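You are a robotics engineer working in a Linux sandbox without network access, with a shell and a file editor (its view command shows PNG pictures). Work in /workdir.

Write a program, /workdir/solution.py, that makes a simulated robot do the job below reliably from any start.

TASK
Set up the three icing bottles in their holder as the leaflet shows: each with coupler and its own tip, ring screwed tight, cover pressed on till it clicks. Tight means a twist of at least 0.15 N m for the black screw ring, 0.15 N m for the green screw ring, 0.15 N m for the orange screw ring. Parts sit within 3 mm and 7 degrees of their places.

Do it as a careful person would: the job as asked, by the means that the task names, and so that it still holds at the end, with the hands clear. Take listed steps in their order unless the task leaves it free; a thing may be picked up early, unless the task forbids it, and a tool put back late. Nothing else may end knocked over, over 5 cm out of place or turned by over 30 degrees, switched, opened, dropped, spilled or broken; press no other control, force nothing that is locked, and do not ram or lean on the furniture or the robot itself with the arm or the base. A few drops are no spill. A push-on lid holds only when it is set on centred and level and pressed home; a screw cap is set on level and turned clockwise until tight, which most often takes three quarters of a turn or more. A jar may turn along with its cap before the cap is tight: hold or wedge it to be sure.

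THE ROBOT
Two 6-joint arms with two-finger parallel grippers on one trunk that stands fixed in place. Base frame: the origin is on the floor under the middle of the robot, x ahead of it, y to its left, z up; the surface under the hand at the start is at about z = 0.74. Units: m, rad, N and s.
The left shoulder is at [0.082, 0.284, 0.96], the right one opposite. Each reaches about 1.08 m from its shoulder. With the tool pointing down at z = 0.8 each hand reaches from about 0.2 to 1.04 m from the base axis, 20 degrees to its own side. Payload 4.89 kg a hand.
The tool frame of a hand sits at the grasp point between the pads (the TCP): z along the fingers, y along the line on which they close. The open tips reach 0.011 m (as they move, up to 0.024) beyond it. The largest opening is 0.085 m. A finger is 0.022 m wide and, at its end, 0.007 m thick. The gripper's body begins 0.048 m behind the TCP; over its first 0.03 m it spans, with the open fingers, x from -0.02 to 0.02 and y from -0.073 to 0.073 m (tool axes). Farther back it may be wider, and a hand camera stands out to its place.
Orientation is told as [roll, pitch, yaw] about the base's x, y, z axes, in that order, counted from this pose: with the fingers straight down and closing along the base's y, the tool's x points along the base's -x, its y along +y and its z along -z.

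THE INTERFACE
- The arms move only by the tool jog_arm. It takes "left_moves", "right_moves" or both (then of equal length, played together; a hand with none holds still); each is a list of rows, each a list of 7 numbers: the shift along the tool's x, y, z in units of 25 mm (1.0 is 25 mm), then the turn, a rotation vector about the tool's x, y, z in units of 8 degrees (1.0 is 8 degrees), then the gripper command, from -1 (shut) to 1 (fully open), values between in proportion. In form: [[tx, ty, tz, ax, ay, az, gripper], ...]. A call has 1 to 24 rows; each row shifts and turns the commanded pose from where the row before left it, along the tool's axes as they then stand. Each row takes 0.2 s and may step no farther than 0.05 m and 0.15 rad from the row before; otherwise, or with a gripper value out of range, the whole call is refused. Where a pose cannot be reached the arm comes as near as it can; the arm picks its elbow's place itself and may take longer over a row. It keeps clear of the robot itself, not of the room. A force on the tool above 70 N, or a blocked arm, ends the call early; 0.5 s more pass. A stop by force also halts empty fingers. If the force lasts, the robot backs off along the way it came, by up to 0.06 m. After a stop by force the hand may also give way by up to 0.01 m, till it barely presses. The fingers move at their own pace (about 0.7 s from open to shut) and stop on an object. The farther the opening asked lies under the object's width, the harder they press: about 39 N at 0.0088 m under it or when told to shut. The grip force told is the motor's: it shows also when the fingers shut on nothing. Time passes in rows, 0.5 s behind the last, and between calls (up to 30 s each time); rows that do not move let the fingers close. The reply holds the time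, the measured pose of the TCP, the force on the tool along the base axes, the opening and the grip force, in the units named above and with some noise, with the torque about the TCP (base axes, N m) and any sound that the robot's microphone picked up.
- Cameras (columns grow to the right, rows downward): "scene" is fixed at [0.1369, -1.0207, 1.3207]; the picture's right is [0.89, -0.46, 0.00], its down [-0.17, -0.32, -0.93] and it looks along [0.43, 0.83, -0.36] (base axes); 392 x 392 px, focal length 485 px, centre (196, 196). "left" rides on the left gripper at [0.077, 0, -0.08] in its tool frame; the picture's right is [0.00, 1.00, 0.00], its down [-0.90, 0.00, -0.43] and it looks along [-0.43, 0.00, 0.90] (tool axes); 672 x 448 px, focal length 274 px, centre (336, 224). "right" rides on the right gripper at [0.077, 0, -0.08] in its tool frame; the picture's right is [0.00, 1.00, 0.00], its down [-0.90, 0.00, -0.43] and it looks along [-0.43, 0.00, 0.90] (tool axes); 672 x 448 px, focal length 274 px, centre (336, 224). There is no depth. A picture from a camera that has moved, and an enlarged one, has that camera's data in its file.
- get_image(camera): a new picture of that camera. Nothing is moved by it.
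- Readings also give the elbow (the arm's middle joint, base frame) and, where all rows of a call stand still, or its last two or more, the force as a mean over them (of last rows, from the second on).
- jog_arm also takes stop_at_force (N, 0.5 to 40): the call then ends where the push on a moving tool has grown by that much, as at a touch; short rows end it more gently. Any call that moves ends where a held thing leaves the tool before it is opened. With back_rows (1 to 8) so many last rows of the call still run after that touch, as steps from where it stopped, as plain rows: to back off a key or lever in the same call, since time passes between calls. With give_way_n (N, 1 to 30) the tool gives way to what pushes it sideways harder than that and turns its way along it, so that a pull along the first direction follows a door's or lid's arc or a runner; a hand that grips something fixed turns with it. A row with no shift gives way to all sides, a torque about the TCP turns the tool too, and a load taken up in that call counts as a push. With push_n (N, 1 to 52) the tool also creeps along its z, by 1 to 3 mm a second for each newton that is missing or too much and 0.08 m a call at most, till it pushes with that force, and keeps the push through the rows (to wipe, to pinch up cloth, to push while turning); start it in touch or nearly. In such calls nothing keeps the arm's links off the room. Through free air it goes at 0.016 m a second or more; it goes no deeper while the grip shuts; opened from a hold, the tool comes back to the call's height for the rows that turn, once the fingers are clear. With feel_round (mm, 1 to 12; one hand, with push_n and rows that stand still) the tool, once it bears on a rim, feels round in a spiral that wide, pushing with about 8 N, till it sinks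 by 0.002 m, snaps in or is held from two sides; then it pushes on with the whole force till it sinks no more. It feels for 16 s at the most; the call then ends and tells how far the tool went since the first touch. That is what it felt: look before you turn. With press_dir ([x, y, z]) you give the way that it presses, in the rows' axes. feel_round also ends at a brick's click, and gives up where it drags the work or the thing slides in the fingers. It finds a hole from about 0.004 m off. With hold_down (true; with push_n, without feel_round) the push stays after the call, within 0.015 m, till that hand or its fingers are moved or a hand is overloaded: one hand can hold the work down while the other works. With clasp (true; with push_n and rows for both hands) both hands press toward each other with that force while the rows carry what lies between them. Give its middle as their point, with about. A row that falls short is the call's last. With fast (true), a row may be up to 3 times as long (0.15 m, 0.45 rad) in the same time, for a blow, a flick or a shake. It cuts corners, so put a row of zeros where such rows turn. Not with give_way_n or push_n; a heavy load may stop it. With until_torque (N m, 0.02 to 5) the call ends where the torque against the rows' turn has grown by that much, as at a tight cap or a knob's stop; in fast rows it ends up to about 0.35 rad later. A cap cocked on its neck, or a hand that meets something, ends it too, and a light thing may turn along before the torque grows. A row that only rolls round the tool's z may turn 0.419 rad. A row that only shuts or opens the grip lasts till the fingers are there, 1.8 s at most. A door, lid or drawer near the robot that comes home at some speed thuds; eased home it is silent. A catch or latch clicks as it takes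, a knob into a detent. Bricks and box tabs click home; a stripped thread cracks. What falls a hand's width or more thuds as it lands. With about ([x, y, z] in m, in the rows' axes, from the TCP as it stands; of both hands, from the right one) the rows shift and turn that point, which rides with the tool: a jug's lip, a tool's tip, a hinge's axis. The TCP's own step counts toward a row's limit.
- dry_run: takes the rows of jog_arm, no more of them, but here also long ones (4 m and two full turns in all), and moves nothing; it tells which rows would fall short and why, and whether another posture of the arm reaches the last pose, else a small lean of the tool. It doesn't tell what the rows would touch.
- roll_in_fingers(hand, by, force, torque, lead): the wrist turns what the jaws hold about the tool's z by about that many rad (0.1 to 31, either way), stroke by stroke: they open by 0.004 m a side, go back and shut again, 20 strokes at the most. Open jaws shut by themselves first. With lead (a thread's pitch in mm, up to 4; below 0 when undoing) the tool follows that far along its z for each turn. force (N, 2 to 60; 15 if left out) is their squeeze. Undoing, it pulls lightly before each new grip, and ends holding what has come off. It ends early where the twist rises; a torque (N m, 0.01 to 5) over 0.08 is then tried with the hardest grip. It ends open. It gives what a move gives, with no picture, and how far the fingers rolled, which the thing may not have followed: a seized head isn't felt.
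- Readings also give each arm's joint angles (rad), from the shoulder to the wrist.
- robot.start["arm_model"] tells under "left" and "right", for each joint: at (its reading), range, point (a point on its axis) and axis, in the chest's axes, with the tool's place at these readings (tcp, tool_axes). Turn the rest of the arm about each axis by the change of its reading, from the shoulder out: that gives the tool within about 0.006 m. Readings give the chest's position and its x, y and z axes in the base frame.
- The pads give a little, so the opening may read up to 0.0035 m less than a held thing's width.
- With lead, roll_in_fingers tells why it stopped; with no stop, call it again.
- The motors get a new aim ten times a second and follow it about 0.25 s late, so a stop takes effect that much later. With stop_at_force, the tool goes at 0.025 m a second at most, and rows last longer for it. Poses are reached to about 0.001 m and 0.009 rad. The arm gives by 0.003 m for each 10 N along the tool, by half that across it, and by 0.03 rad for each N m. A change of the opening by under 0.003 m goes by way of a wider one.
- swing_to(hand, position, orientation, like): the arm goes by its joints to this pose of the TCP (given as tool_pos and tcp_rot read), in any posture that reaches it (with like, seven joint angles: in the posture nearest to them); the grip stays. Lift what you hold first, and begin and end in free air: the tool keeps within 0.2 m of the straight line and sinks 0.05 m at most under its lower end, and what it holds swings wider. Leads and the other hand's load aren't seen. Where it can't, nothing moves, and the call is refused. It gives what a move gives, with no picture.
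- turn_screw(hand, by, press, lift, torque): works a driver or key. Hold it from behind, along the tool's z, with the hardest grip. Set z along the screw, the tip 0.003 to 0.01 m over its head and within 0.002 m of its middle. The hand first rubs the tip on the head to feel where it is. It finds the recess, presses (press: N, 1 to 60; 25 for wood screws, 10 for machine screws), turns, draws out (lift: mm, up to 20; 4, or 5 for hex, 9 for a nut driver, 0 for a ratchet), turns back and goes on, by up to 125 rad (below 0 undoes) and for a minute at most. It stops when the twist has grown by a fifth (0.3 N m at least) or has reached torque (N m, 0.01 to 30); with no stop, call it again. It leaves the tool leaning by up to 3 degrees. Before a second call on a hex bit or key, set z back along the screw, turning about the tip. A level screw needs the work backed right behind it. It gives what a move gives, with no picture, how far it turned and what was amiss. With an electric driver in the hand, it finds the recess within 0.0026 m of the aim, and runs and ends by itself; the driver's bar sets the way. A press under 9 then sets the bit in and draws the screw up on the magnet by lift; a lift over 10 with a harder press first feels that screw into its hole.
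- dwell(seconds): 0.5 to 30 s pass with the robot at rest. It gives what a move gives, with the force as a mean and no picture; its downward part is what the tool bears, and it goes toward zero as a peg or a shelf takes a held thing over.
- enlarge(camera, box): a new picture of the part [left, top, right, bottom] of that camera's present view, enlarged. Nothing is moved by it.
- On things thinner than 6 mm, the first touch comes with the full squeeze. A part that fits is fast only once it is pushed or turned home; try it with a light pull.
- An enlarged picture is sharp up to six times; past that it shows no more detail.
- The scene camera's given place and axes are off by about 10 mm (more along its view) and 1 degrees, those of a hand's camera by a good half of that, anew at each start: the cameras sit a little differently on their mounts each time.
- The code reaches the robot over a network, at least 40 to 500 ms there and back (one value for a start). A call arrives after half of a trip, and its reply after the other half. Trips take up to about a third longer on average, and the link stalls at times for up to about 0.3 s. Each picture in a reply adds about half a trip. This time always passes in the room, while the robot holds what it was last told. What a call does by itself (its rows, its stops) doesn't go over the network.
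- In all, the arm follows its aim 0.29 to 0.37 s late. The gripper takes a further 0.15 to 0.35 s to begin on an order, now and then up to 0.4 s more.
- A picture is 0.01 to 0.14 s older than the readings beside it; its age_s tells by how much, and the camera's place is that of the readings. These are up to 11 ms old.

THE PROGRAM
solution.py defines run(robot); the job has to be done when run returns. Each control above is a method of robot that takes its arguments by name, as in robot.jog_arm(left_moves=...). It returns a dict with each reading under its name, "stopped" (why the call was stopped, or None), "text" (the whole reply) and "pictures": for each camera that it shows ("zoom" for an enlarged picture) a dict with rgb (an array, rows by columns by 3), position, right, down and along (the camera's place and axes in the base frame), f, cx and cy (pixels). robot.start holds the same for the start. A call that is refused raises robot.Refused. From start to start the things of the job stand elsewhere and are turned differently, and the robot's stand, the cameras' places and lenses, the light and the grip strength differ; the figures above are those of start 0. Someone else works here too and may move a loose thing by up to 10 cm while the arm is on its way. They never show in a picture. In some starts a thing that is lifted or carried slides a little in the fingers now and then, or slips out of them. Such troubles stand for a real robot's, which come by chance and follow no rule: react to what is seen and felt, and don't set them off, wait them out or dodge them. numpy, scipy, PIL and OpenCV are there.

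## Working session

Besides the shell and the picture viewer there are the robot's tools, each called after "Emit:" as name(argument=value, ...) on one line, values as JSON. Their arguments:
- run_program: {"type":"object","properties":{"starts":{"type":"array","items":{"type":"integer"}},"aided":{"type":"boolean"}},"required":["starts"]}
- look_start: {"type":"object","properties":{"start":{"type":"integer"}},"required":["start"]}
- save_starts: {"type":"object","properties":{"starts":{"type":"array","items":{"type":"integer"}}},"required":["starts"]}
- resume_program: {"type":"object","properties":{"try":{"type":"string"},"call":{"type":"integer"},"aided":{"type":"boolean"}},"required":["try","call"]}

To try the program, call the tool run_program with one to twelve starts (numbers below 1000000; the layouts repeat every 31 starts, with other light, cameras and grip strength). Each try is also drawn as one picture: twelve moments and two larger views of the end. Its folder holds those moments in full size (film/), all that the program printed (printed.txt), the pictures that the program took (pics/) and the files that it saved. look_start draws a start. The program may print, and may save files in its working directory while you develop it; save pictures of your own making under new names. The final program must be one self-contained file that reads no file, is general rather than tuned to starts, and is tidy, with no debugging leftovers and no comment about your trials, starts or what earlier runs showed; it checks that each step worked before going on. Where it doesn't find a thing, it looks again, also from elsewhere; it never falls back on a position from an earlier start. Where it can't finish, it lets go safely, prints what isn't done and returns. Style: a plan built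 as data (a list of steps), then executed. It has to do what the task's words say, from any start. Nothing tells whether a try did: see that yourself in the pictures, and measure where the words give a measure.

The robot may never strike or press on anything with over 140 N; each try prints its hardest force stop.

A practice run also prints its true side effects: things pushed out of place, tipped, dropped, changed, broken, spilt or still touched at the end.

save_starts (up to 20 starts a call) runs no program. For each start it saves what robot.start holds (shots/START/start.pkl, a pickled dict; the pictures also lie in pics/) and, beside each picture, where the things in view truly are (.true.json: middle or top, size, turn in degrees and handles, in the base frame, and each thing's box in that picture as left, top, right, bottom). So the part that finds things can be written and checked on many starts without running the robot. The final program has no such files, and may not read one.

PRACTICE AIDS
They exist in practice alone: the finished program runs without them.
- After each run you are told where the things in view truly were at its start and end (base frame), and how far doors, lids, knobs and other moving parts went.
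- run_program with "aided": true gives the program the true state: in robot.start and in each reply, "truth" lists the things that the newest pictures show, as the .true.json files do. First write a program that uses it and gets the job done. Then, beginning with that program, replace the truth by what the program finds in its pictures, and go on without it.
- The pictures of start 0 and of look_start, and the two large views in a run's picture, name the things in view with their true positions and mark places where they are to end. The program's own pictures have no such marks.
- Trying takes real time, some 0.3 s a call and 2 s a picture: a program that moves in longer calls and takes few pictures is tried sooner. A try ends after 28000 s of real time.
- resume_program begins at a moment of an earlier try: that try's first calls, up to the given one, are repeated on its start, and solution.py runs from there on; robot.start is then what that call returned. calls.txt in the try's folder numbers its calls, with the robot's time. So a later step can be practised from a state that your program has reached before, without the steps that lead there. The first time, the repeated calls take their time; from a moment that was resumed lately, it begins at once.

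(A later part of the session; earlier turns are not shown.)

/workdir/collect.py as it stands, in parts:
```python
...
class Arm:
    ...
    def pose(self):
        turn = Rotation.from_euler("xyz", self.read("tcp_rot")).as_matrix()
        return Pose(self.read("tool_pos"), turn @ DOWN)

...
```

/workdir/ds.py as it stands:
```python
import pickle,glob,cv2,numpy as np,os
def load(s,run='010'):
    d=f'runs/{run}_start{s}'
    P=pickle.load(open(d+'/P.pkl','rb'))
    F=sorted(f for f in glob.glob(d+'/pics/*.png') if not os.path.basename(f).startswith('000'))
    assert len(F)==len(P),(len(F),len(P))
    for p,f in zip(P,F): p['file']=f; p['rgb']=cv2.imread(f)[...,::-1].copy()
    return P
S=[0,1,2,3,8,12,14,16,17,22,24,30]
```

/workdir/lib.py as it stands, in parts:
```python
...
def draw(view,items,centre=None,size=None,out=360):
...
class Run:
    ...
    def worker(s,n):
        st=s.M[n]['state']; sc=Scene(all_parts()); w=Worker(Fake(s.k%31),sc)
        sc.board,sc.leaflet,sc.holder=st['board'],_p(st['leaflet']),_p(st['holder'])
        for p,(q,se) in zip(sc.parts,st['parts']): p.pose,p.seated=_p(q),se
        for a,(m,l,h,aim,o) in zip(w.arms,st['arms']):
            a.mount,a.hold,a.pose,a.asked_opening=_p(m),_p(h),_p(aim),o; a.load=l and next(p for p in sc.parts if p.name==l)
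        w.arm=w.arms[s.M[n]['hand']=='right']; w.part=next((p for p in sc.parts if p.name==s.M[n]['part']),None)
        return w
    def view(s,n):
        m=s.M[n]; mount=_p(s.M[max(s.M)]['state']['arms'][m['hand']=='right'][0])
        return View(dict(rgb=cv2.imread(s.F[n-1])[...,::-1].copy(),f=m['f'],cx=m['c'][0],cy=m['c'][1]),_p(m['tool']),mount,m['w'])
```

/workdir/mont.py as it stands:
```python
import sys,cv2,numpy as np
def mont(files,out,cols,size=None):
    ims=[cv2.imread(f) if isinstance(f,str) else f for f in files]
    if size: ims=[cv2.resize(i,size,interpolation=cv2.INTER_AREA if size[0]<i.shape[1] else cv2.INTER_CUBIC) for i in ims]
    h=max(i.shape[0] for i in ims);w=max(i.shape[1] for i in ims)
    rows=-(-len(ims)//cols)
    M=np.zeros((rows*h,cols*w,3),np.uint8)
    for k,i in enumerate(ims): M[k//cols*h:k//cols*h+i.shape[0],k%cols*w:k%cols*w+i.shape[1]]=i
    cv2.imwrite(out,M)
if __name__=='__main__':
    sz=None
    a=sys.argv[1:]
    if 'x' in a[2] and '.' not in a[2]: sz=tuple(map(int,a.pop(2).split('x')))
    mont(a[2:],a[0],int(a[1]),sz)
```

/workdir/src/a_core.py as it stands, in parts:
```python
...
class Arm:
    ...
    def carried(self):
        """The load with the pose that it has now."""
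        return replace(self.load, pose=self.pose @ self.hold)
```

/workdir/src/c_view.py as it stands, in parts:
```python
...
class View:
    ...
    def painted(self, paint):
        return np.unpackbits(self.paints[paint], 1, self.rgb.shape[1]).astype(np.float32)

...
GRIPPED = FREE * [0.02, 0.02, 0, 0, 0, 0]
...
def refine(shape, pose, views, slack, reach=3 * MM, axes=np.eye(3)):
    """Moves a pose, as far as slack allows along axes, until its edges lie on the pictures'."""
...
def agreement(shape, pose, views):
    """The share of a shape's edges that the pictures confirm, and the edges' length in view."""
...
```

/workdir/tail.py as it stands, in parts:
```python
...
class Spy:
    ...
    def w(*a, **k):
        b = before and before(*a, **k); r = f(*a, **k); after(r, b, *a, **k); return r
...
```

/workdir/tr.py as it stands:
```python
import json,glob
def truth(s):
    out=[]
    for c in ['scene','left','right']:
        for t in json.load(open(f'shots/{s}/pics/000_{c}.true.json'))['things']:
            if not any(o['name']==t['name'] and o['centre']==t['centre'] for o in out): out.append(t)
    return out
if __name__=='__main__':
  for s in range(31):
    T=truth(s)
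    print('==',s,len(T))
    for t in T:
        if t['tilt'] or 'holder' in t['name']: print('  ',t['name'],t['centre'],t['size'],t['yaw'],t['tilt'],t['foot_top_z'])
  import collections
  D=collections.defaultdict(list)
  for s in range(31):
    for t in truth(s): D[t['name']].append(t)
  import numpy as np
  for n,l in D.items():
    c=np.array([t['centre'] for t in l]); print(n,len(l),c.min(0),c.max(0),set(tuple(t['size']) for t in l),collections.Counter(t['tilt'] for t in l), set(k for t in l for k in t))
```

Emit:
run_program(starts=[31,33,39,40,43,47,48,53,56,61], aided=true)

```text
start 31: the program ran to its end; ended at 1483 s after 679 calls; force stops 0; side effects: none; picture: runs/014_start31/film.png
truly, at the start (base frame, m): bottle holder middle [0.758, 0.044, 0.768], turned -88.0 degrees; black icing bottle middle [0.796, 0.519, 0.762], turned -114.0 degrees; tip coupler middle [0.611, -0.056, 0.763], turned 38.0 degrees; silver round tip middle [0.642, -0.246, 0.769], turned 180.0 degrees; green icing bottle middle [0.59, 0.218, 0.798], turned 17.0 degrees; tip coupler middle [0.72, 0.351, 0.763], turned 85.0 degrees; gold grass tip middle [0.82, -0.306, 0.765], turned -97.0 degrees; orange icing bottle middle [0.797, 0.355, 0.798], turned 110.0 degrees; tip coupler middle [0.885, 0.097, 0.763], turned -179.0 degrees; pink star tip middle [0.75, -0.246, 0.769], turned -21.0 degrees; black screw ring middle [0.609, -0.194, 0.763], turned 157.0 degrees; black tip cover middle [0.548, -0.172, 0.757], turned 45.0 degrees; green screw ring middle [0.707, -0.327, 0.763], turned -161.0 degrees; green tip cover middle [0.953, -0.088, 0.757], turned -14.0 degrees; orange screw ring middle [0.591, 0.01, 0.763], turned 61.0 degrees; orange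 tip cover middle [0.87, -0.321, 0.769], turned 119.0 degrees
truly, at the end (base frame, m): bottle holder middle [0.758, 0.044, 0.768], turned -88.0 degrees; black icing bottle middle [0.755, 0.128, 0.806], turned 3.0 degrees; green icing bottle middle [0.758, 0.044, 0.806], turned 2.0 degrees; gold grass tip middle [0.758, 0.043, 0.867], turned -23.0 degrees; orange icing bottle middle [0.761, -0.039, 0.806], turned 92.0 degrees; pink star tip middle [0.761, -0.04, 0.871], turned -23.0 degrees; black screw ring middle [0.755, 0.128, 0.853], turned 151.0 degrees; black tip cover middle [0.755, 0.128, 0.875], turned 49.0 degrees; green screw ring middle [0.758, 0.044, 0.853], turned -174.0 degrees; green tip cover middle [0.758, 0.044, 0.875], turned -13.0 degrees; orange screw ring middle [0.761, -0.039, 0.853], turned 45.0 degrees; orange tip cover middle [0.761, -0.039, 0.875], turned 121.0 degrees

start 33: the program ran to its end; ended at 237 s after 105 calls; force stops 0; side effects: none; picture: runs/014_start33/film.png
truly, at the start (base frame, m): bottle holder middle [0.889, 0.021, 0.768], turned -105.0 degrees; black icing bottle middle [0.937, 0.224, 0.798], turned 176.0 degrees; tip coupler middle [0.791, 0.317, 0.763], turned -155.0 degrees; silver round tip middle [0.689, 0.149, 0.769], turned -140.0 degrees; green icing bottle middle [0.661, 0.377, 0.798], turned -83.0 degrees; tip coupler middle [0.748, 0.209, 0.763], turned -4.0 degrees; gold grass tip middle [0.622, -0.265, 0.765], turned -63.0 degrees; orange icing bottle middle [0.944, 0.443, 0.798], turned 138.0 degrees; tip coupler middle [0.986, 0.32, 0.75], turned 78.0 degrees; pink star tip middle [0.623, -0.217, 0.769], turned 20.0 degrees; black screw ring middle [0.648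, 0.078, 0.763], turned -80.0 degrees; black tip cover middle [0.777, -0.197, 0.769], turned -78.0 degrees; green screw ring middle [0.605, 0.015, 0.759], turned -14.0 degrees; green tip cover middle [0.769, -0.418, 0.753], turned 40.0 degrees; orange screw ring middle [0.898, -0.16, 0.763], turned 132.0 degrees; orange tip cover middle [0.823, -0.278, 0.769], turned -166.0 degrees
truly, at the end (base frame, m): bottle holder middle [0.889, 0.021, 0.768], turned -105.0 degrees; black icing bottle middle [0.937, 0.224, 0.798], turned 176.0 degrees; tip coupler middle [0.791, 0.317, 0.763], turned -155.0 degrees; silver round tip middle [0.689, 0.149, 0.769], turned -140.0 degrees; green icing bottle middle [0.661, 0.377, 0.798], turned -83.0 degrees; tip coupler middle [0.748, 0.209, 0.763], turned -4.0 degrees; gold grass tip middle [0.622, -0.265, 0.765], turned -63.0 degrees; orange icing bottle middle [0.944, 0.443, 0.798], turned 138.0 degrees; tip coupler middle [0.986, 0.32, 0.75], turned 78.0 degrees; pink star tip middle [0.623, -0.217, 0.769], turned 20.0 degrees; black screw ring middle [0.648, 0.078, 0.763], turned -80.0 degrees; black tip cover middle [0.777, -0.197, 0.769], turned -78.0 degrees; green screw ring middle [0.605, 0.015, 0.759], turned -14.0 degrees; green tip cover middle [0.769, -0.418, 0.753], turned 40.0 degrees; orange screw ring middle [0.898, -0.16, 0.763], turned 132.0 degrees; orange tip cover middle [0.823, -0.278, 0.769], turned -166.0 degrees

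start 39: the program ran to its end; ended at 1636 s after 690 calls; force stops 0; side effects: none; picture: runs/014_start39/film.png
truly, at the start (base frame, m): bottle holder middle [0.68, 0.108, 0.768], turned -90.0 degrees; black icing bottle middle [0.692, 0.478, 0.798], turned 88.0 degrees; tip coupler middle [0.5, 0.459, 0.751], turned -10.0 degrees; silver round tip middle [0.869, 0.083, 0.757], turned -144.0 degrees; green icing bottle middle [0.777, 0.376, 0.798], turned 156.0 degrees; tip coupler middle [0.62, 0.512, 0.753], turned -175.0 degrees; gold grass tip middle [0.661, -0.144, 0.765], turned 157.0 degrees; orange icing bottle middle [0.53, 0.37, 0.798], turned -2.0 degrees; tip coupler middle [0.827, 0.264, 0.763], turned -147.0 degrees; pink star tip middle [0.661, -0.306, 0.747], turned -10.0 degrees; black screw ring middle [0.795, 0.076, 0.763], turned 9.0 degrees; black tip cover middle [0.801, -0.273, 0.769], turned -32.0 degrees; green screw ring middle [0.505, 0.145, 0.759], turned 27.0 degrees; green tip cover middle [0.837, -0.031, 0.769], turned -79.0 degrees; orange screw ring middle [0.6, 0.034, 0.763], turned -164.0 degrees; orange tip cover middle [0.592, -0.179, 0.769], turned -25.0 degrees
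truly, at the end (base frame, m): bottle holder middle [0.68, 0.108, 0.768], turned -90.0 degrees; black icing bottle middle [0.68, 0.192, 0.806], turned 92.0 degrees; silver round tip middle [0.68, 0.192, 0.871], turned -141.0 degrees; green icing bottle middle [0.68, 0.108, 0.806], turned 180.0 degrees; gold grass tip middle [0.68, 0.108, 0.867], turned 159.0 degrees; orange icing bottle middle [0.68, 0.024, 0.806], turned 1.0 degrees; pink star tip middle [0.68, 0.023, 0.871], turned 69.0 degrees; black screw ring middle [0.68, 0.192, 0.853], turned -21.0 degrees; black tip cover middle [0.68, 0.192, 0.875], turned -36.0 degrees; green screw ring middle [0.68, 0.108, 0.853], turned 6.0 degrees; green tip cover middle [0.68, 0.108, 0.875], turned -35.0 degrees; orange screw ring middle [0.68, 0.024, 0.853], turned -178.0 degrees; orange tip cover middle [0.68, 0.024, 0.875], turned -27.0 degrees

start 40: the program ran to its end; ended at 1575 s after 697 calls; force stops 0; side effects: none; picture: runs/014_start40/film.png
truly, at the start (base frame, m): bottle holder middle [0.736, -0.075, 0.768], turned -178.0 degrees; black icing bottle middle [0.841, 0.191, 0.798], turned -21.0 degrees; tip coupler middle [0.704, 0.255, 0.763], turned 57.0 degrees; silver round tip middle [0.635, -0.248, 0.769], turned -109.0 degrees; green icing bottle middle [0.589, 0.133, 0.798], turned -111.0 degrees; tip coupler middle [0.496, 0.243, 0.751], turned 171.0 degrees; gold grass tip middle [0.544, -0.045, 0.765], turned -75.0 degrees; orange icing bottle middle [0.691, 0.194, 0.798], turned -158.0 degrees; tip coupler middle [0.641, 0.252, 0.763], turned 80.0 degrees; pink star tip middle [0.86, 0.028, 0.757], turned 125.0 degrees; black screw ring middle [0.704,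 -0.416, 0.751], turned 98.0 degrees; black tip cover middle [0.91, -0.322, 0.757], turned -48.0 degrees; green screw ring middle [0.5, -0.278, 0.757], turned -54.0 degrees; green tip cover middle [0.773, -0.368, 0.769], turned 76.0 degrees; orange screw ring middle [0.544, -0.123, 0.763], turned -144.0 degrees; orange tip cover middle [0.694, -0.293, 0.769], turned -127.0 degrees
truly, at the end (base frame, m): bottle holder middle [0.736, -0.075, 0.768], turned -178.0 degrees; black icing bottle middle [0.82, -0.073, 0.806], turned 3.0 degrees; silver round tip middle [0.82, -0.072, 0.871], turned -110.0 degrees; green icing bottle middle [0.737, -0.075, 0.806], turned -89.0 degrees; tip coupler middle [0.82, -0.073, 0.855], turned 165.0 degrees; gold grass tip middle [0.736, -0.075, 0.867], turned -78.0 degrees; orange icing bottle middle [0.652, -0.077, 0.806], turned -178.0 degrees; tip coupler middle [0.653, -0.078, 0.855], turned 17.0 degrees; pink star tip middle [0.653, -0.078, 0.871], turned 125.0 degrees; black screw ring middle [0.82, -0.073, 0.853], turned 8.0 degrees; black tip cover middle [0.82, -0.073, 0.875], turned -143.0 degrees; green screw ring middle [0.737, -0.075, 0.853], turned -77.0 degrees; green tip cover middle [0.737, -0.075, 0.875], turned 73.0 degrees; orange screw ring middle [0.652, -0.077, 0.853], turned -155.0 degrees; orange tip cover middle [0.652, -0.077, 0.875], turned -127.0 degrees

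start 43: the program ran to its end; ended at 874 s after 465 calls; force stops 0; side effects: none; picture: runs/014_start43/film.png
truly, at the start (base frame, m): bottle holder middle [0.651, -0.036, 0.768], turned 9.0 degrees; black icing bottle middle [0.877, 0.191, 0.762], turned -107.0 degrees; tip coupler middle [0.44, -0.001, 0.751], turned 165.0 degrees; silver round tip middle [0.454, -0.139, 0.757], turned 0.0 degrees; green icing bottle middle [0.505, 0.183, 0.798], turned -65.0 degrees; tip coupler middle [0.583, 0.196, 0.763], turned 102.0 degrees; gold grass tip middle [0.818, -0.254, 0.748], turned 95.0 degrees; orange icing bottle middle [0.66, 0.09, 0.798], turned -124.0 degrees; tip coupler middle [0.751, 0.198, 0.763], turned 127.0 degrees; pink star tip middle [0.451, -0.228, 0.757], turned 7.0 degrees; black screw ring middle [0.533, 0.077, 0.763], turned 43.0 degrees; black tip cover middle [0.479, -0.316, 0.769], turned 107.0 degrees; green screw ring middle [0.586, -0.347, 0.758], turned 82.0 degrees; green tip cover middle [0.672, -0.421, 0.754], turned 155.0 degrees; orange screw ring middle [0.762, -0.203, 0.763], turned -11.0 degrees; orange tip cover middle [0.526, -0.184, 0.769], turned 77.0 degrees
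truly, at the end (base frame, m): bottle holder middle [0.651, -0.036, 0.768], turned 9.0 degrees; black icing bottle middle [0.569, -0.049, 0.806], turned -171.0 degrees; tip coupler middle [0.734, -0.023, 0.855], turned 171.0 degrees; silver round tip middle [0.65, 0.113, 0.769], turned -13.0 degrees; green icing bottle middle [0.652, -0.036, 0.806], turned -81.0 degrees; tip coupler middle [0.652, -0.036, 0.855], turned 99.0 degrees; gold grass tip middle [0.818, -0.254, 0.748], turned 95.0 degrees; orange icing bottle middle [0.734, -0.023, 0.806], turned -81.0 degrees; tip coupler middle [0.569, -0.049, 0.855], turned 126.0 degrees; pink star tip middle [0.451, -0.228, 0.757], turned 7.0 degrees; black screw ring middle [0.533, 0.077, 0.763], turned 43.0 degrees; black tip cover middle [0.479, -0.316, 0.769], turned 107.0 degrees; green screw ring middle [0.586, -0.347, 0.758], turned 82.0 degrees; green tip cover middle [0.672, -0.421, 0.754], turned 155.0 degrees; orange screw ring middle [0.762, -0.203, 0.763], turned -11.0 degrees; orange tip cover middle [0.526, -0.184, 0.769], turned 77.0 degrees

start 47: the program ran to its end; ended at 1779 s after 740 calls; force stops 0; side effects: none; picture: runs/014_start47/film.png
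truly, at the start (base frame, m): bottle holder middle [0.695, 0.15, 0.768], turned -17.0 degrees; black icing bottle middle [0.595, 0.323, 0.798], turned -73.0 degrees; tip coupler middle [0.522, 0.556, 0.75], turned -83.0 degrees; silver round tip middle [0.474, -0.028, 0.769], turned 151.0 degrees; green icing bottle middle [0.765, 0.332, 0.798], turned 126.0 degrees; tip coupler middle [0.509, 0.274, 0.763], turned -9.0 degrees; gold grass tip middle [0.744, -0.082, 0.765], turned 81.0 degrees; orange icing bottle middle [0.524, 0.38, 0.798], turned 97.0 degrees; tip coupler middle [0.776, 0.445, 0.763], turned 13.0 degrees; pink star tip middle [0.53, -0.215, 0.769], turned -112.0 degrees; black screw ring middle [0.804, -0.13, 0.759], turned -76.0 degrees; black tip cover middle [0.687, -0.299, 0.757], turned 135.0 degrees; green screw ring middle [0.478, 0.16, 0.763], turned 119.0 degrees; green tip cover middle [0.786, -0.01, 0.769], turned 79.0 degrees; orange screw ring middle [0.617, -0.097, 0.763], turned 32.0 degrees; orange tip cover middle [0.722, 0.039, 0.769], turned 82.0 degrees
truly, at the end (base frame, m): bottle holder middle [0.695, 0.15, 0.768], turned -17.0 degrees; black icing bottle middle [0.615, 0.174, 0.806], turned -107.0 degrees; green icing bottle middle [0.694, 0.15, 0.806], turned 74.0 degrees; orange icing bottle middle [0.775, 0.125, 0.806], turned 75.0 degrees; pink star tip middle [0.776, 0.125, 0.871], turned -118.0 degrees; black screw ring middle [0.615, 0.174, 0.853], turned -103.0 degrees; black tip cover middle [0.615, 0.174, 0.875], turned 49.0 degrees; green screw ring middle [0.694, 0.15, 0.853], turned 35.0 degrees; green tip cover middle [0.694, 0.15, 0.875], turned 156.0 degrees; orange screw ring middle [0.775, 0.125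, 0.853], turned 22.0 degrees; orange tip cover middle [0.775, 0.125, 0.875], turned 72.0 degrees

start 48: the program ran to its end; ended at 1635 s after 752 calls; force stops 0; side effects: none; picture: runs/014_start48/film.png
truly, at the start (base frame, m): bottle holder middle [0.756, 0.054, 0.768], turned -90.0 degrees; black icing bottle middle [0.938, 0.182, 0.777], turned -104.0 degrees; tip coupler middle [0.815, 0.255, 0.763], turned 34.0 degrees; silver round tip middle [0.855, -0.049, 0.769], turned 127.0 degrees; green icing bottle middle [0.727, 0.23, 0.798], turned -83.0 degrees; tip coupler middle [0.847, 0.051, 0.763], turned -109.0 degrees; gold grass tip middle [0.83, -0.177, 0.765], turned -106.0 degrees; orange icing bottle middle [0.844, 0.446, 0.798], turned 25.0 degrees; tip coupler middle [0.592, 0.153, 0.763], turned -1.0 degrees; pink star tip middle [0.641, 0.019, 0.769], turned -7.0 degrees; black screw ring middle [0.568, -0.17, 0.763], turned 57.0 degrees; black tip cover middle [0.792, -0.116, 0.769], turned 172.0 degrees; green screw ring middle [0.639, -0.271, 0.763], turned -169.0 degrees; green tip cover middle [0.672, -0.063, 0.769], turned 92.0 degrees; orange screw ring middle [0.715, -0.248, 0.763], turned 165.0 degrees; orange tip cover middle [0.882, -0.102, 0.769], turned 34.0 degrees
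truly, at the end (base frame, m): bottle holder middle [0.756, 0.054, 0.768], turned -90.0 degrees; black icing bottle middle [0.756, 0.138, 0.806], turned -179.0 degrees; silver round tip middle [0.756, 0.138, 0.871], turned 110.0 degrees; green icing bottle middle [0.756, 0.054, 0.806], turned -89.0 degrees; gold grass tip middle [0.756, 0.054, 0.867], turned -109.0 degrees; orange icing bottle middle [0.756, -0.03, 0.806], turned 2.0 degrees; pink star tip middle [0.756, -0.03, 0.871], turned -35.0 degrees; black screw ring middle [0.756, 0.138, 0.853], turned -17.0 degrees; black tip cover middle [0.756, 0.138, 0.875], turned 101.0 degrees; green screw ring middle [0.756, 0.054, 0.853], turned 180.0 degrees; green tip cover middle [0.756, 0.054, 0.875], turned 104.0 degrees; orange screw ring middle [0.756, -0.03, 0.853], turned 153.0 degrees; orange tip cover middle [0.756, -0.03, 0.875], turned -53.0 degrees

start 53: the program ran to its end; ended at 1675 s after 746 calls; force stops 0; side effects: none; picture: runs/014_start53/film.png
truly, at the start (base frame, m): bottle holder middle [0.575, 0.123, 0.768], turned -134.0 degrees; black icing bottle middle [0.559, 0.373, 0.798], turned 51.0 degrees; tip coupler middle [0.766, 0.469, 0.763], turned 50.0 degrees; silver round tip middle [0.847, -0.191, 0.747], turned -120.0 degrees; green icing bottle middle [0.712, 0.362, 0.798], turned -84.0 degrees; tip coupler middle [0.735, 0.003, 0.763], turned -58.0 degrees; gold grass tip middle [0.739, -0.24, 0.765], turned 147.0 degrees; orange icing bottle middle [0.488, 0.357, 0.798], turned 8.0 degrees; tip coupler middle [0.759, 0.174, 0.763], turned 174.0 degrees; pink star tip middle [0.503, -0.072, 0.769], turned -32.0 degrees; black screw ring middle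 [0.451, -0.136, 0.758], turned -160.0 degrees; black tip cover middle [0.63, -0.079, 0.769], turned 0.0 degrees; green screw ring middle [0.57, -0.178, 0.763], turned -130.0 degrees; green tip cover middle [0.475, -0.245, 0.769], turned -175.0 degrees; orange screw ring middle [0.784, -0.062, 0.763], turned -19.0 degrees; orange tip cover middle [0.6, -0.347, 0.757], turned 11.0 degrees
truly, at the end (base frame, m): bottle holder middle [0.575, 0.123, 0.768], turned -134.0 degrees; black icing bottle middle [0.633, 0.183, 0.806], turned -42.0 degrees; tip coupler middle [0.575, 0.123, 0.855], turned 51.0 degrees; silver round tip middle [0.634, 0.183, 0.871], turned 68.0 degrees; green icing bottle middle [0.575, 0.123, 0.806], turned -45.0 degrees; tip coupler middle [0.634, 0.183, 0.855], turned -57.0 degrees; orange icing bottle middle [0.516, 0.063, 0.806], turned 46.0 degrees; tip coupler middle [0.516, 0.063, 0.855], turned 169.0 degrees; pink star tip middle [0.516, 0.063, 0.871], turned -23.0 degrees; black screw ring middle [0.633, 0.183, 0.853], turned -177.0 degrees; black tip cover middle [0.633, 0.183, 0.875], turned -18.0 degrees; green screw ring middle [0.575, 0.123, 0.853], turned -154.0 degrees; green tip cover middle [0.575, 0.123, 0.875], turned 114.0 degrees; orange screw ring middle [0.516, 0.063, 0.853], turned 35.0 degrees; orange tip cover middle [0.516, 0.063, 0.875], turned 6.0 degrees

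start 56: the program ran to its end; ended at 1602 s after 758 calls; force stops 0; side effects: none; picture: runs/014_start56/film.png
truly, at the start (base frame, m): bottle holder middle [0.807, 0.124, 0.768], turned -87.0 degrees; black icing bottle middle [0.851, 0.343, 0.798], turned -23.0 degrees; tip coupler middle [0.538, 0.268, 0.751], turned -7.0 degrees; silver round tip middle [0.628, -0.469, 0.747], turned 93.0 degrees; green icing bottle middle [0.683, 0.25, 0.798], turned 58.0 degrees; tip coupler middle [0.59, 0.172, 0.763], turned -53.0 degrees; gold grass tip middle [0.628, -0.052, 0.765], turned -180.0 degrees; orange icing bottle middle [0.628, 0.093, 0.798], turned 175.0 degrees; tip coupler middle [0.722, 0.143, 0.763], turned -36.0 degrees; pink star tip middle [0.82, -0.287, 0.769], turned 174.0 degrees; black screw ring middle [0.906, -0.372, 0.758], turned -168.0 degrees; black tip cover middle [0.835, -0.233, 0.769], turned -86.0 degrees; green screw ring middle [0.651, -0.115, 0.763], turned -86.0 degrees; green tip cover middle [0.542, -0.192, 0.757], turned 133.0 degrees; orange screw ring middle [0.66, -0.352, 0.763], turned -125.0 degrees; orange tip cover middle [0.816, -0.183, 0.769], turned 29.0 degrees
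truly, at the end (base frame, m): bottle holder middle [0.807, 0.124, 0.768], turned -87.0 degrees; black icing bottle middle [0.802, 0.207, 0.806], turned 4.0 degrees; green icing bottle middle [0.807, 0.124, 0.806], turned 93.0 degrees; gold grass tip middle [0.807, 0.123, 0.867], turned 180.0 degrees; orange icing bottle middle [0.811, 0.04, 0.806], turned -175.0 degrees; pink star tip middle [0.812, 0.04, 0.871], turned 147.0 degrees; black screw ring middle [0.802, 0.207, 0.853], turned 137.0 degrees; black tip cover middle [0.802, 0.207, 0.875], turned -97.0 degrees; green screw ring middle [0.807, 0.124, 0.853], turned -108.0 degrees; green tip cover middle [0.807, 0.124, 0.875], turned 135.0 degrees; orange screw ring middle [0.811, 0.04, 0.853], turned -141.0 degrees; orange tip cover middle [0.811, 0.04, 0.875], turned 30.0 degrees

start 61: the program ran to its end; ended at 1474 s after 679 calls; force stops 0; side effects: none; picture: runs/014_start61/film.png
truly, at the start (base frame, m): bottle holder middle [0.742, -0.002, 0.768], turned -94.0 degrees; black icing bottle middle [0.814, 0.29, 0.798], turned -149.0 degrees; tip coupler middle [0.918, 0.063, 0.763], turned 169.0 degrees; silver round tip middle [0.693, -0.325, 0.769], turned 146.0 degrees; green icing bottle middle [1.034, 0.296, 0.762], turned 24.0 degrees; tip coupler middle [0.589, 0.072, 0.751], turned -93.0 degrees; gold grass tip middle [0.781, -0.356, 0.765], turned -9.0 degrees; orange icing bottle middle [0.657, 0.341, 0.798], turned 114.0 degrees; tip coupler middle [0.768, 0.39, 0.763], turned 173.0 degrees; pink star tip middle [0.92, -0.268, 0.769], turned -6.0 degrees; black screw ring middle [0.606, -0.304, 0.759], turned -16.0 degrees; black tip cover middle [0.769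, -0.262, 0.769], turned -113.0 degrees; green screw ring middle [0.605, -0.15, 0.759], turned 161.0 degrees; green tip cover middle [0.861, -0.073, 0.769], turned 174.0 degrees; orange screw ring middle [0.957, -0.157, 0.758], turned -76.0 degrees; orange tip cover middle [0.892, -0.132, 0.769], turned 158.0 degrees
truly, at the end (base frame, m): bottle holder middle [0.742, -0.002, 0.768], turned -94.0 degrees; black icing bottle middle [0.748, 0.082, 0.806], turned 178.0 degrees; tip coupler middle [0.748, 0.082, 0.855], turned 112.0 degrees; silver round tip middle [0.748, 0.082, 0.871], turned 147.0 degrees; green icing bottle middle [0.742, -0.002, 0.806], turned 177.0 degrees; tip coupler middle [0.742, -0.002, 0.855], turned -92.0 degrees; gold grass tip middle [0.741, -0.002, 0.867], turned -106.0 degrees; orange icing bottle middle [0.736, -0.086, 0.806], turned 88.0 degrees; tip coupler middle [0.736, -0.085, 0.855], turned 170.0 degrees; black screw ring middle [0.748, 0.082, 0.853], turned -26.0 degrees; black tip cover middle [0.748, 0.082, 0.875], turned -108.0 degrees; green screw ring middle [0.742, -0.002, 0.853], turned 153.0 degrees; green tip cover middle [0.742, -0.002, 0.875], turned -154.0 degrees; orange screw ring middle [0.736, -0.086, 0.853], turned -88.0 degrees; orange tip cover middle [0.736, -0.086, 0.875], turned 162.0 degrees
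```

```bash
cd /workdir; python odd.py 014 | cut -c1-165 | head -90
```

```text
== runs/014_start31 # c679 p219 1483s end real 1463
fit the black bottle: the black bottle has moved
== runs/014_start33 # c105 p42 237s end real 330
! c82 p37 r {stop_at_force: 8} [874.8 -23.8 805.8] F[0.7 0.0 2.2] w50.0   stopped in row 6 (right hand): the force on the tool changed by as much as was asked
fit the black bottle: the fingers missed the holder
! c86 p38 r {stop_at_force: 8} [877.2 -20.6 805.9] F[-0.5 0.1 1.1] w50.0   stopped in row 6 (right hand): the force on the tool changed by as much as was asked
fit the black bottle: the fingers missed the holder
! c90 p39 r {stop_at_force: 8} [877.7 -21.8 805.7] F[-0.4 0.5 1.8] w50.0   stopped in row 5 (right hand): the force on the tool changed by as much as was asked
fit the black bottle: the fingers missed the holder
! c94 p40 r {stop_at_force: 8} [878.6 -23.3 805.9] F[-1.0 -0.1 1.3] w50.2   stopped in row 6 (right hand): the force on the tool changed by as much as was asked
fit the black bottle: the fingers missed the holder
! c98 p41 r {stop_at_force: 8} [877.7 -21.5 806.0] F[-0.3 0.5 2.2] w50.2   stopped in row 6 (right hand): the force on the tool changed by as much as was asked
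fit the black bottle: the fingers missed the holder
! c102 p42 r {stop_at_force: 8} [874.8 -22.1 805.8] F[-0.7 1.1 1.0] w50.3   stopped in row 6 (right hand): the force on the tool changed by as much as was asked
fit the black bottle: the fingers missed the holder
Not done: fit the black bottle
== runs/014_start39 # c690 p216 1636s end real 1595
! c597 p184 r {} [811.0 -7.4 941.3] F[0.0 -0.1 -0.1] w23.4   stopped in row 8 (right hand): the held thing left the tool
fit the green cover: the arm was stopped on its way
== runs/014_start40 # c697 p217 1575s end real 1511
fit the coupler for the orange bottle: the fingers missed the coupler for the orange bottle
! c571 p182 r {stop_at_force: 4} [624.2 60.2 780.9] F[0.0 0.7 -0.6] w29.6   stopped in row 3 (right hand): the force on the tool changed by as much as was asked
! c591 p187 l {stop_at_force: 4} [613.9 66.7 775.9] F[-0.3 0.1 0.8] w29.6   stopped in row 3 (left hand): the force on the tool changed by as much as was asked
== runs/014_start43 # c465 p163 874s end real 862
fit the coupler for the green bottle: the coupler for the green bottle has moved
fit the silver round tip: the silver round tip has slipped
fit the silver round tip: the silver round tip has slipped
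fit the silver round tip: the silver round tip has slipped
! c396 p139 l {stop_at_force: 4} [649.0 112.6 779.7] F[-1.2 -0.4 0.1] w17.0   stopped in row 3 (left hand): the force on the tool changed by as much as was asked
fit the silver round tip: the silver round tip has slipped
fit the silver round tip: the silver round tip has slipped
! c440 p155 l {stop_at_force: 4} [650.7 112.1 779.5] F[0.8 -0.6 0.2] w18.5   stopped in row 3 (left hand): the force on the tool changed by as much as was asked
fit the silver round tip: the silver round tip has slipped
Not done: fit the silver round tip
== runs/014_start47 # c740 p216 1778s end real 1679
fit the coupler for the black bottle: the coupler for the black bottle has slipped
fit the coupler for the orange bottle: the coupler for the orange bottle has slipped
== runs/014_start48 # c752 p236 1635s end real 1635
fit the coupler for the black bottle: the coupler for the black bottle has slipped
fit the coupler for the black bottle: the coupler for the black bottle has slipped
! c227 p82 l {stop_at_force: 4} [651.7 253.9 782.0] F[-1.2 -0.1 0.3] w26.5   stopped in row 3 (left hand): the force on the tool changed by as much as was asked
fit the coupler for the black bottle: the coupler for the black bottle has slipped
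! c249 p90 l {stop_at_force: 4} [651.9 251.6 782.1] F[-0.3 -0.3 0.2] w26.7   stopped in row 3 (left hand): the force on the tool changed by as much as was asked
fit the pink star tip: the pink star tip has moved
== runs/014_start53 # c746 p222 1675s end real 1658
fit the silver round tip: the fingers missed the silver round tip
! c713 p212 l {stop_at_force: 4} [628.0 -55.2 773.3] F[0.0 0.1 0.8] w30.1   stopped in row 3 (left hand): the force on the tool changed by as much as was asked
== runs/014_start56 # c758 p220 1602s end real 1549
fit the silver round tip: the fingers missed the silver round tip
== runs/014_start61 # c679 p215 1473s end real 1489
```

```bash
cd /workdir && grep -B3 -m2 'has slipped' runs/014_start43/o.txt | cut -c1-150;  grep -B9 -m1 'has slipped' runs/014_start48/o.txt | cut -c1-150; for s in 40 53 56; do grep -B14 -m1 'fingers missed' runs/014_start$s/o.txt | sed -n '4,9p;14p' | cut -c1-190; done
```

```text
t c346 p121 644s holder True [0.99 0.16] [-0.0 0.15 -0.0] 0.02
t c347 p122 644s track coupler for t True 1 0.86 [568.4 -48.9 844.0] t0.0 d[-0.3 0.1 -0.0] seat[-0.2 -0.4 -0.0]  TRUE tip coupler [0.6 -0.1 -0.5] t0
t c348 p123 644s held silver round  0.15 0.28 max0.21 None  TRUE silver round [0.4 -0.2 -0.2] t0
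fit the silver round tip: the silver round tip has slipped
--
t c370 p129 692s holder True [0.96 0.2] [-0.05 -0.6 -0.0] -0.14
t c371 p130 692s track coupler for t True 1 0.85 [568.5 -49.3 844.0] t0.0 d[0.2 -0.1 -0.0] seat[0.1 -0.4 -0.0]  TRUE tip coupler [0.5 0.3 -0.5] t0
t c372 p131 692s held silver round  0.24 0.18 max0.25 None  TRUE silver round [-0.5 -0.3 0.3] t0
fit the silver round tip: the silver round tip has slipped
t c195 p71 397s still True 0.87  TRUE tip coupler [0.2 -0.0 -0.5] t0
. c196 p71 400s jog_arm l {'stop_at_force': 8} [846.0 48.7 783.3] F[-0.4 -0.4 0.0] M[0.02 0.02 -0.01] w42.5   
. c197 p71 401s swing_to l {} [846.8 51.2 782.0] F[0.7 0.2 0.1] M[-0.01 -0.01 0.01] w42.5    err[-0.0 0.2 0.2]
. c198 p71 404s jog_arm l {} [846.8 51.2 782.0] F[-0.1 -0.3 0.6] M[0.01 0.0 0.04] w26.7   
. c199 p71 405s jog_arm l {} [844.5 50.6 830.2] F[-0.3 -0.5 -0.6] M[0.0 0.01 -0.03] w26.7   
. c200 p71 408s jog_arm l {} [758.2 139.5 932.1] F[0.6 0.2 -0.2] M[-0.01 0.01 0.01] w26.7   
t c201 p72 408s holder True [0.93 0.33] [-0.29 -0.42 0.0] 0.00
t c202 p73 408s track black bottle True 1 0.79 [755.8 138.5 760.0] t0.0 d[0.3 0.5 -0.0] seat[-0.1 0.7 -0.0]  TRUE black icing  [0.2 -0.5 -0.0] t0
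t c203 p74 408s held coupler for t 0.40 0.39 max0.39 None  TRUE tip coupler [0.8 -0.3 0.4] t1
fit the coupler for the black bottle: the coupler for the black bottle has slipped
. c280 p93 559s jog_arm l {'stop_at_force': 8} [641.6 252.5 781.2] F[0.4 -0.4 -0.2] M[0.01 0.01 0.0] w43.4   
. c281 p93 560s swing_to l {} [640.7 251.6 781.7] F[0.0 0.2 -1.1] M[0.0 -0.01 -0.02] w43.4    err[-0.4 -0.2 -0.1]
. c282 p93 561s jog_arm l {} [641.2 251.6 781.9] F[-0.2 0.8 0.7] M[0.02 -0.01 -0.02] w20.1   
. c283 p93 563s jog_arm l {} [641.3 251.7 781.9] F[0.6 0.0 0.5] M[0.0 0.02 -0.01] w43.1   
. c284 p93 564s jog_arm l {} [638.6 249.5 831.9] F[0.2 0.9 0.1] M[-0.02 -0.01 -0.02] w43.1   
. c285 p93 567s jog_arm l {} [577.2 323.2 940.4] F[-0.1 0.2 0.7] M[-0.01 0.01 -0.03] w85.1   
t c294 p98 579s find 5 2cpu [('coupler for t', '[702.0 249.6 752.0] t0.0')]
. c283 p98 554s jog_arm r {'stop_at_force': 8} [834.7 -193.7 770.7] F[0.4 0.7 0.5] M[0.01 -0.02 0.04] w37.6   
. c284 p98 555s swing_to r {} [834.6 -193.9 771.8] F[-0.8 0.6 0.0] M[0.02 0.0 -0.03] w37.6    err[-0.7 -0.1 0.0]
. c285 p98 557s jog_arm r {} [835.0 -194.2 771.9] F[-0.6 0.5 0.4] M[0.02 0.04 -0.02] w20.2   
. c286 p98 558s jog_arm r {} [835.0 -194.2 771.9] F[-0.3 -0.3 0.2] M[0.01 -0.02 -0.02] w38.0   
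. c287 p98 560s jog_arm r {} [835.2 -194.9 821.4] F[-1.1 0.2 -0.2] M[-0.02 0.05 0.0] w38.0   
. c288 p98 563s jog_arm r {} [781.2 -119.9 940.8] F[0.1 0.3 1.0] M[-0.02 0.0 -0.01] w85.4   
t c297 p103 574s find 5 4cpu [('silver round ', '[831.3 -195.4 751.5] t107.0')]
. c285 p98 525s swing_to r {} [631.5 -471.9 766.9] F[-1.1 0.6 0.4] M[0.01 0.0 0.0] w38.1    err[0.3 -0.1 0.4]
. c286 p98 527s jog_arm r {} [631.5 -471.8 766.9] F[-0.3 -0.9 -0.3] M[0.03 -0.01 0.01] w20.1   
. c287 p98 528s jog_arm r {} [631.5 -471.9 766.9] F[0.2 0.3 -0.5] M[0.02 0.01 0.01] w37.9   
. c288 p98 530s jog_arm r {} [629.6 -471.1 815.9] F[-0.3 1.1 0.0] M[0.01 0.0 0.02] w37.9   
. c289 p98 536s jog_arm r {} [563.6 -399.7 939.8] F[0.6 0.1 0.3] M[0.02 -0.02 -0.01] w85.0   
. c290 p98 537s jog_arm r {} [563.7 -399.6 939.9] F[-0.1 0.1 0.0] M[-0.01 0.01 -0.01] w85.0   
t c299 p103 548s find 5 3cpu [('silver round ', '[615.3 -458.6 751.5] t107.0')]
```

```bash
cd /workdir && cat > t.py <<'E'
from lib import *
ims=[]
for name,n in (('014_start43',123),('014_start48',74),('014_start43',131)):
    r=Run(name); w=r.worker(n); v=r.view(n); p=w.arm.carried()
    print(agreement(p.shape,refine(p.shape,p.pose,[v],GRIPPED,axes=w.arm.pose.R),[v]))
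    ims+=[draw(v,[(p.shape,p.pose)]),(v.painted('plain')[...,None]*v.rgb[...,::-1]).astype(np.uint8)]
mont(ims[:4],'v/a.png',2,(504,336))
E
python t.py; grep -h '^g.*silver' runs/014_start5[36]/o.txt
```

```text
(np.float64(0.9133419134242593), np.float64(0.0794006735818142))
(np.float64(0.889337205267561), np.float64(0.15303802115333864))
(np.float64(0.9516570038198706), np.float64(0.07667695016914697))
g c277 p97 534s grasp silver round  right direct=False lean1 hold-110 open37 [835.3 -193.8 771.8]
g c305 p107 591s grasp silver round  right direct=False lean33 hold-140 open37 [825.3 -197.0 767.9]
g c323 p112 629s grasp silver round  left direct=False lean39 hold70 open37 [673.8 23.6 779.3]
g c344 p117 683s grasp silver round  left direct=True lean2 hold0 open37 [729.0 79.2 778.8]
g c280 p97 512s grasp silver round  right direct=False lean44 hold65 open37 [631.2 -471.8 766.5]
g c307 p107 563s grasp silver round  right direct=False lean64 hold-45 open37 [633.5 -473.9 762.3]
g c326 p112 602s grasp silver round  left direct=True lean0 hold0 open37 [634.1 52.4 779.0]
```

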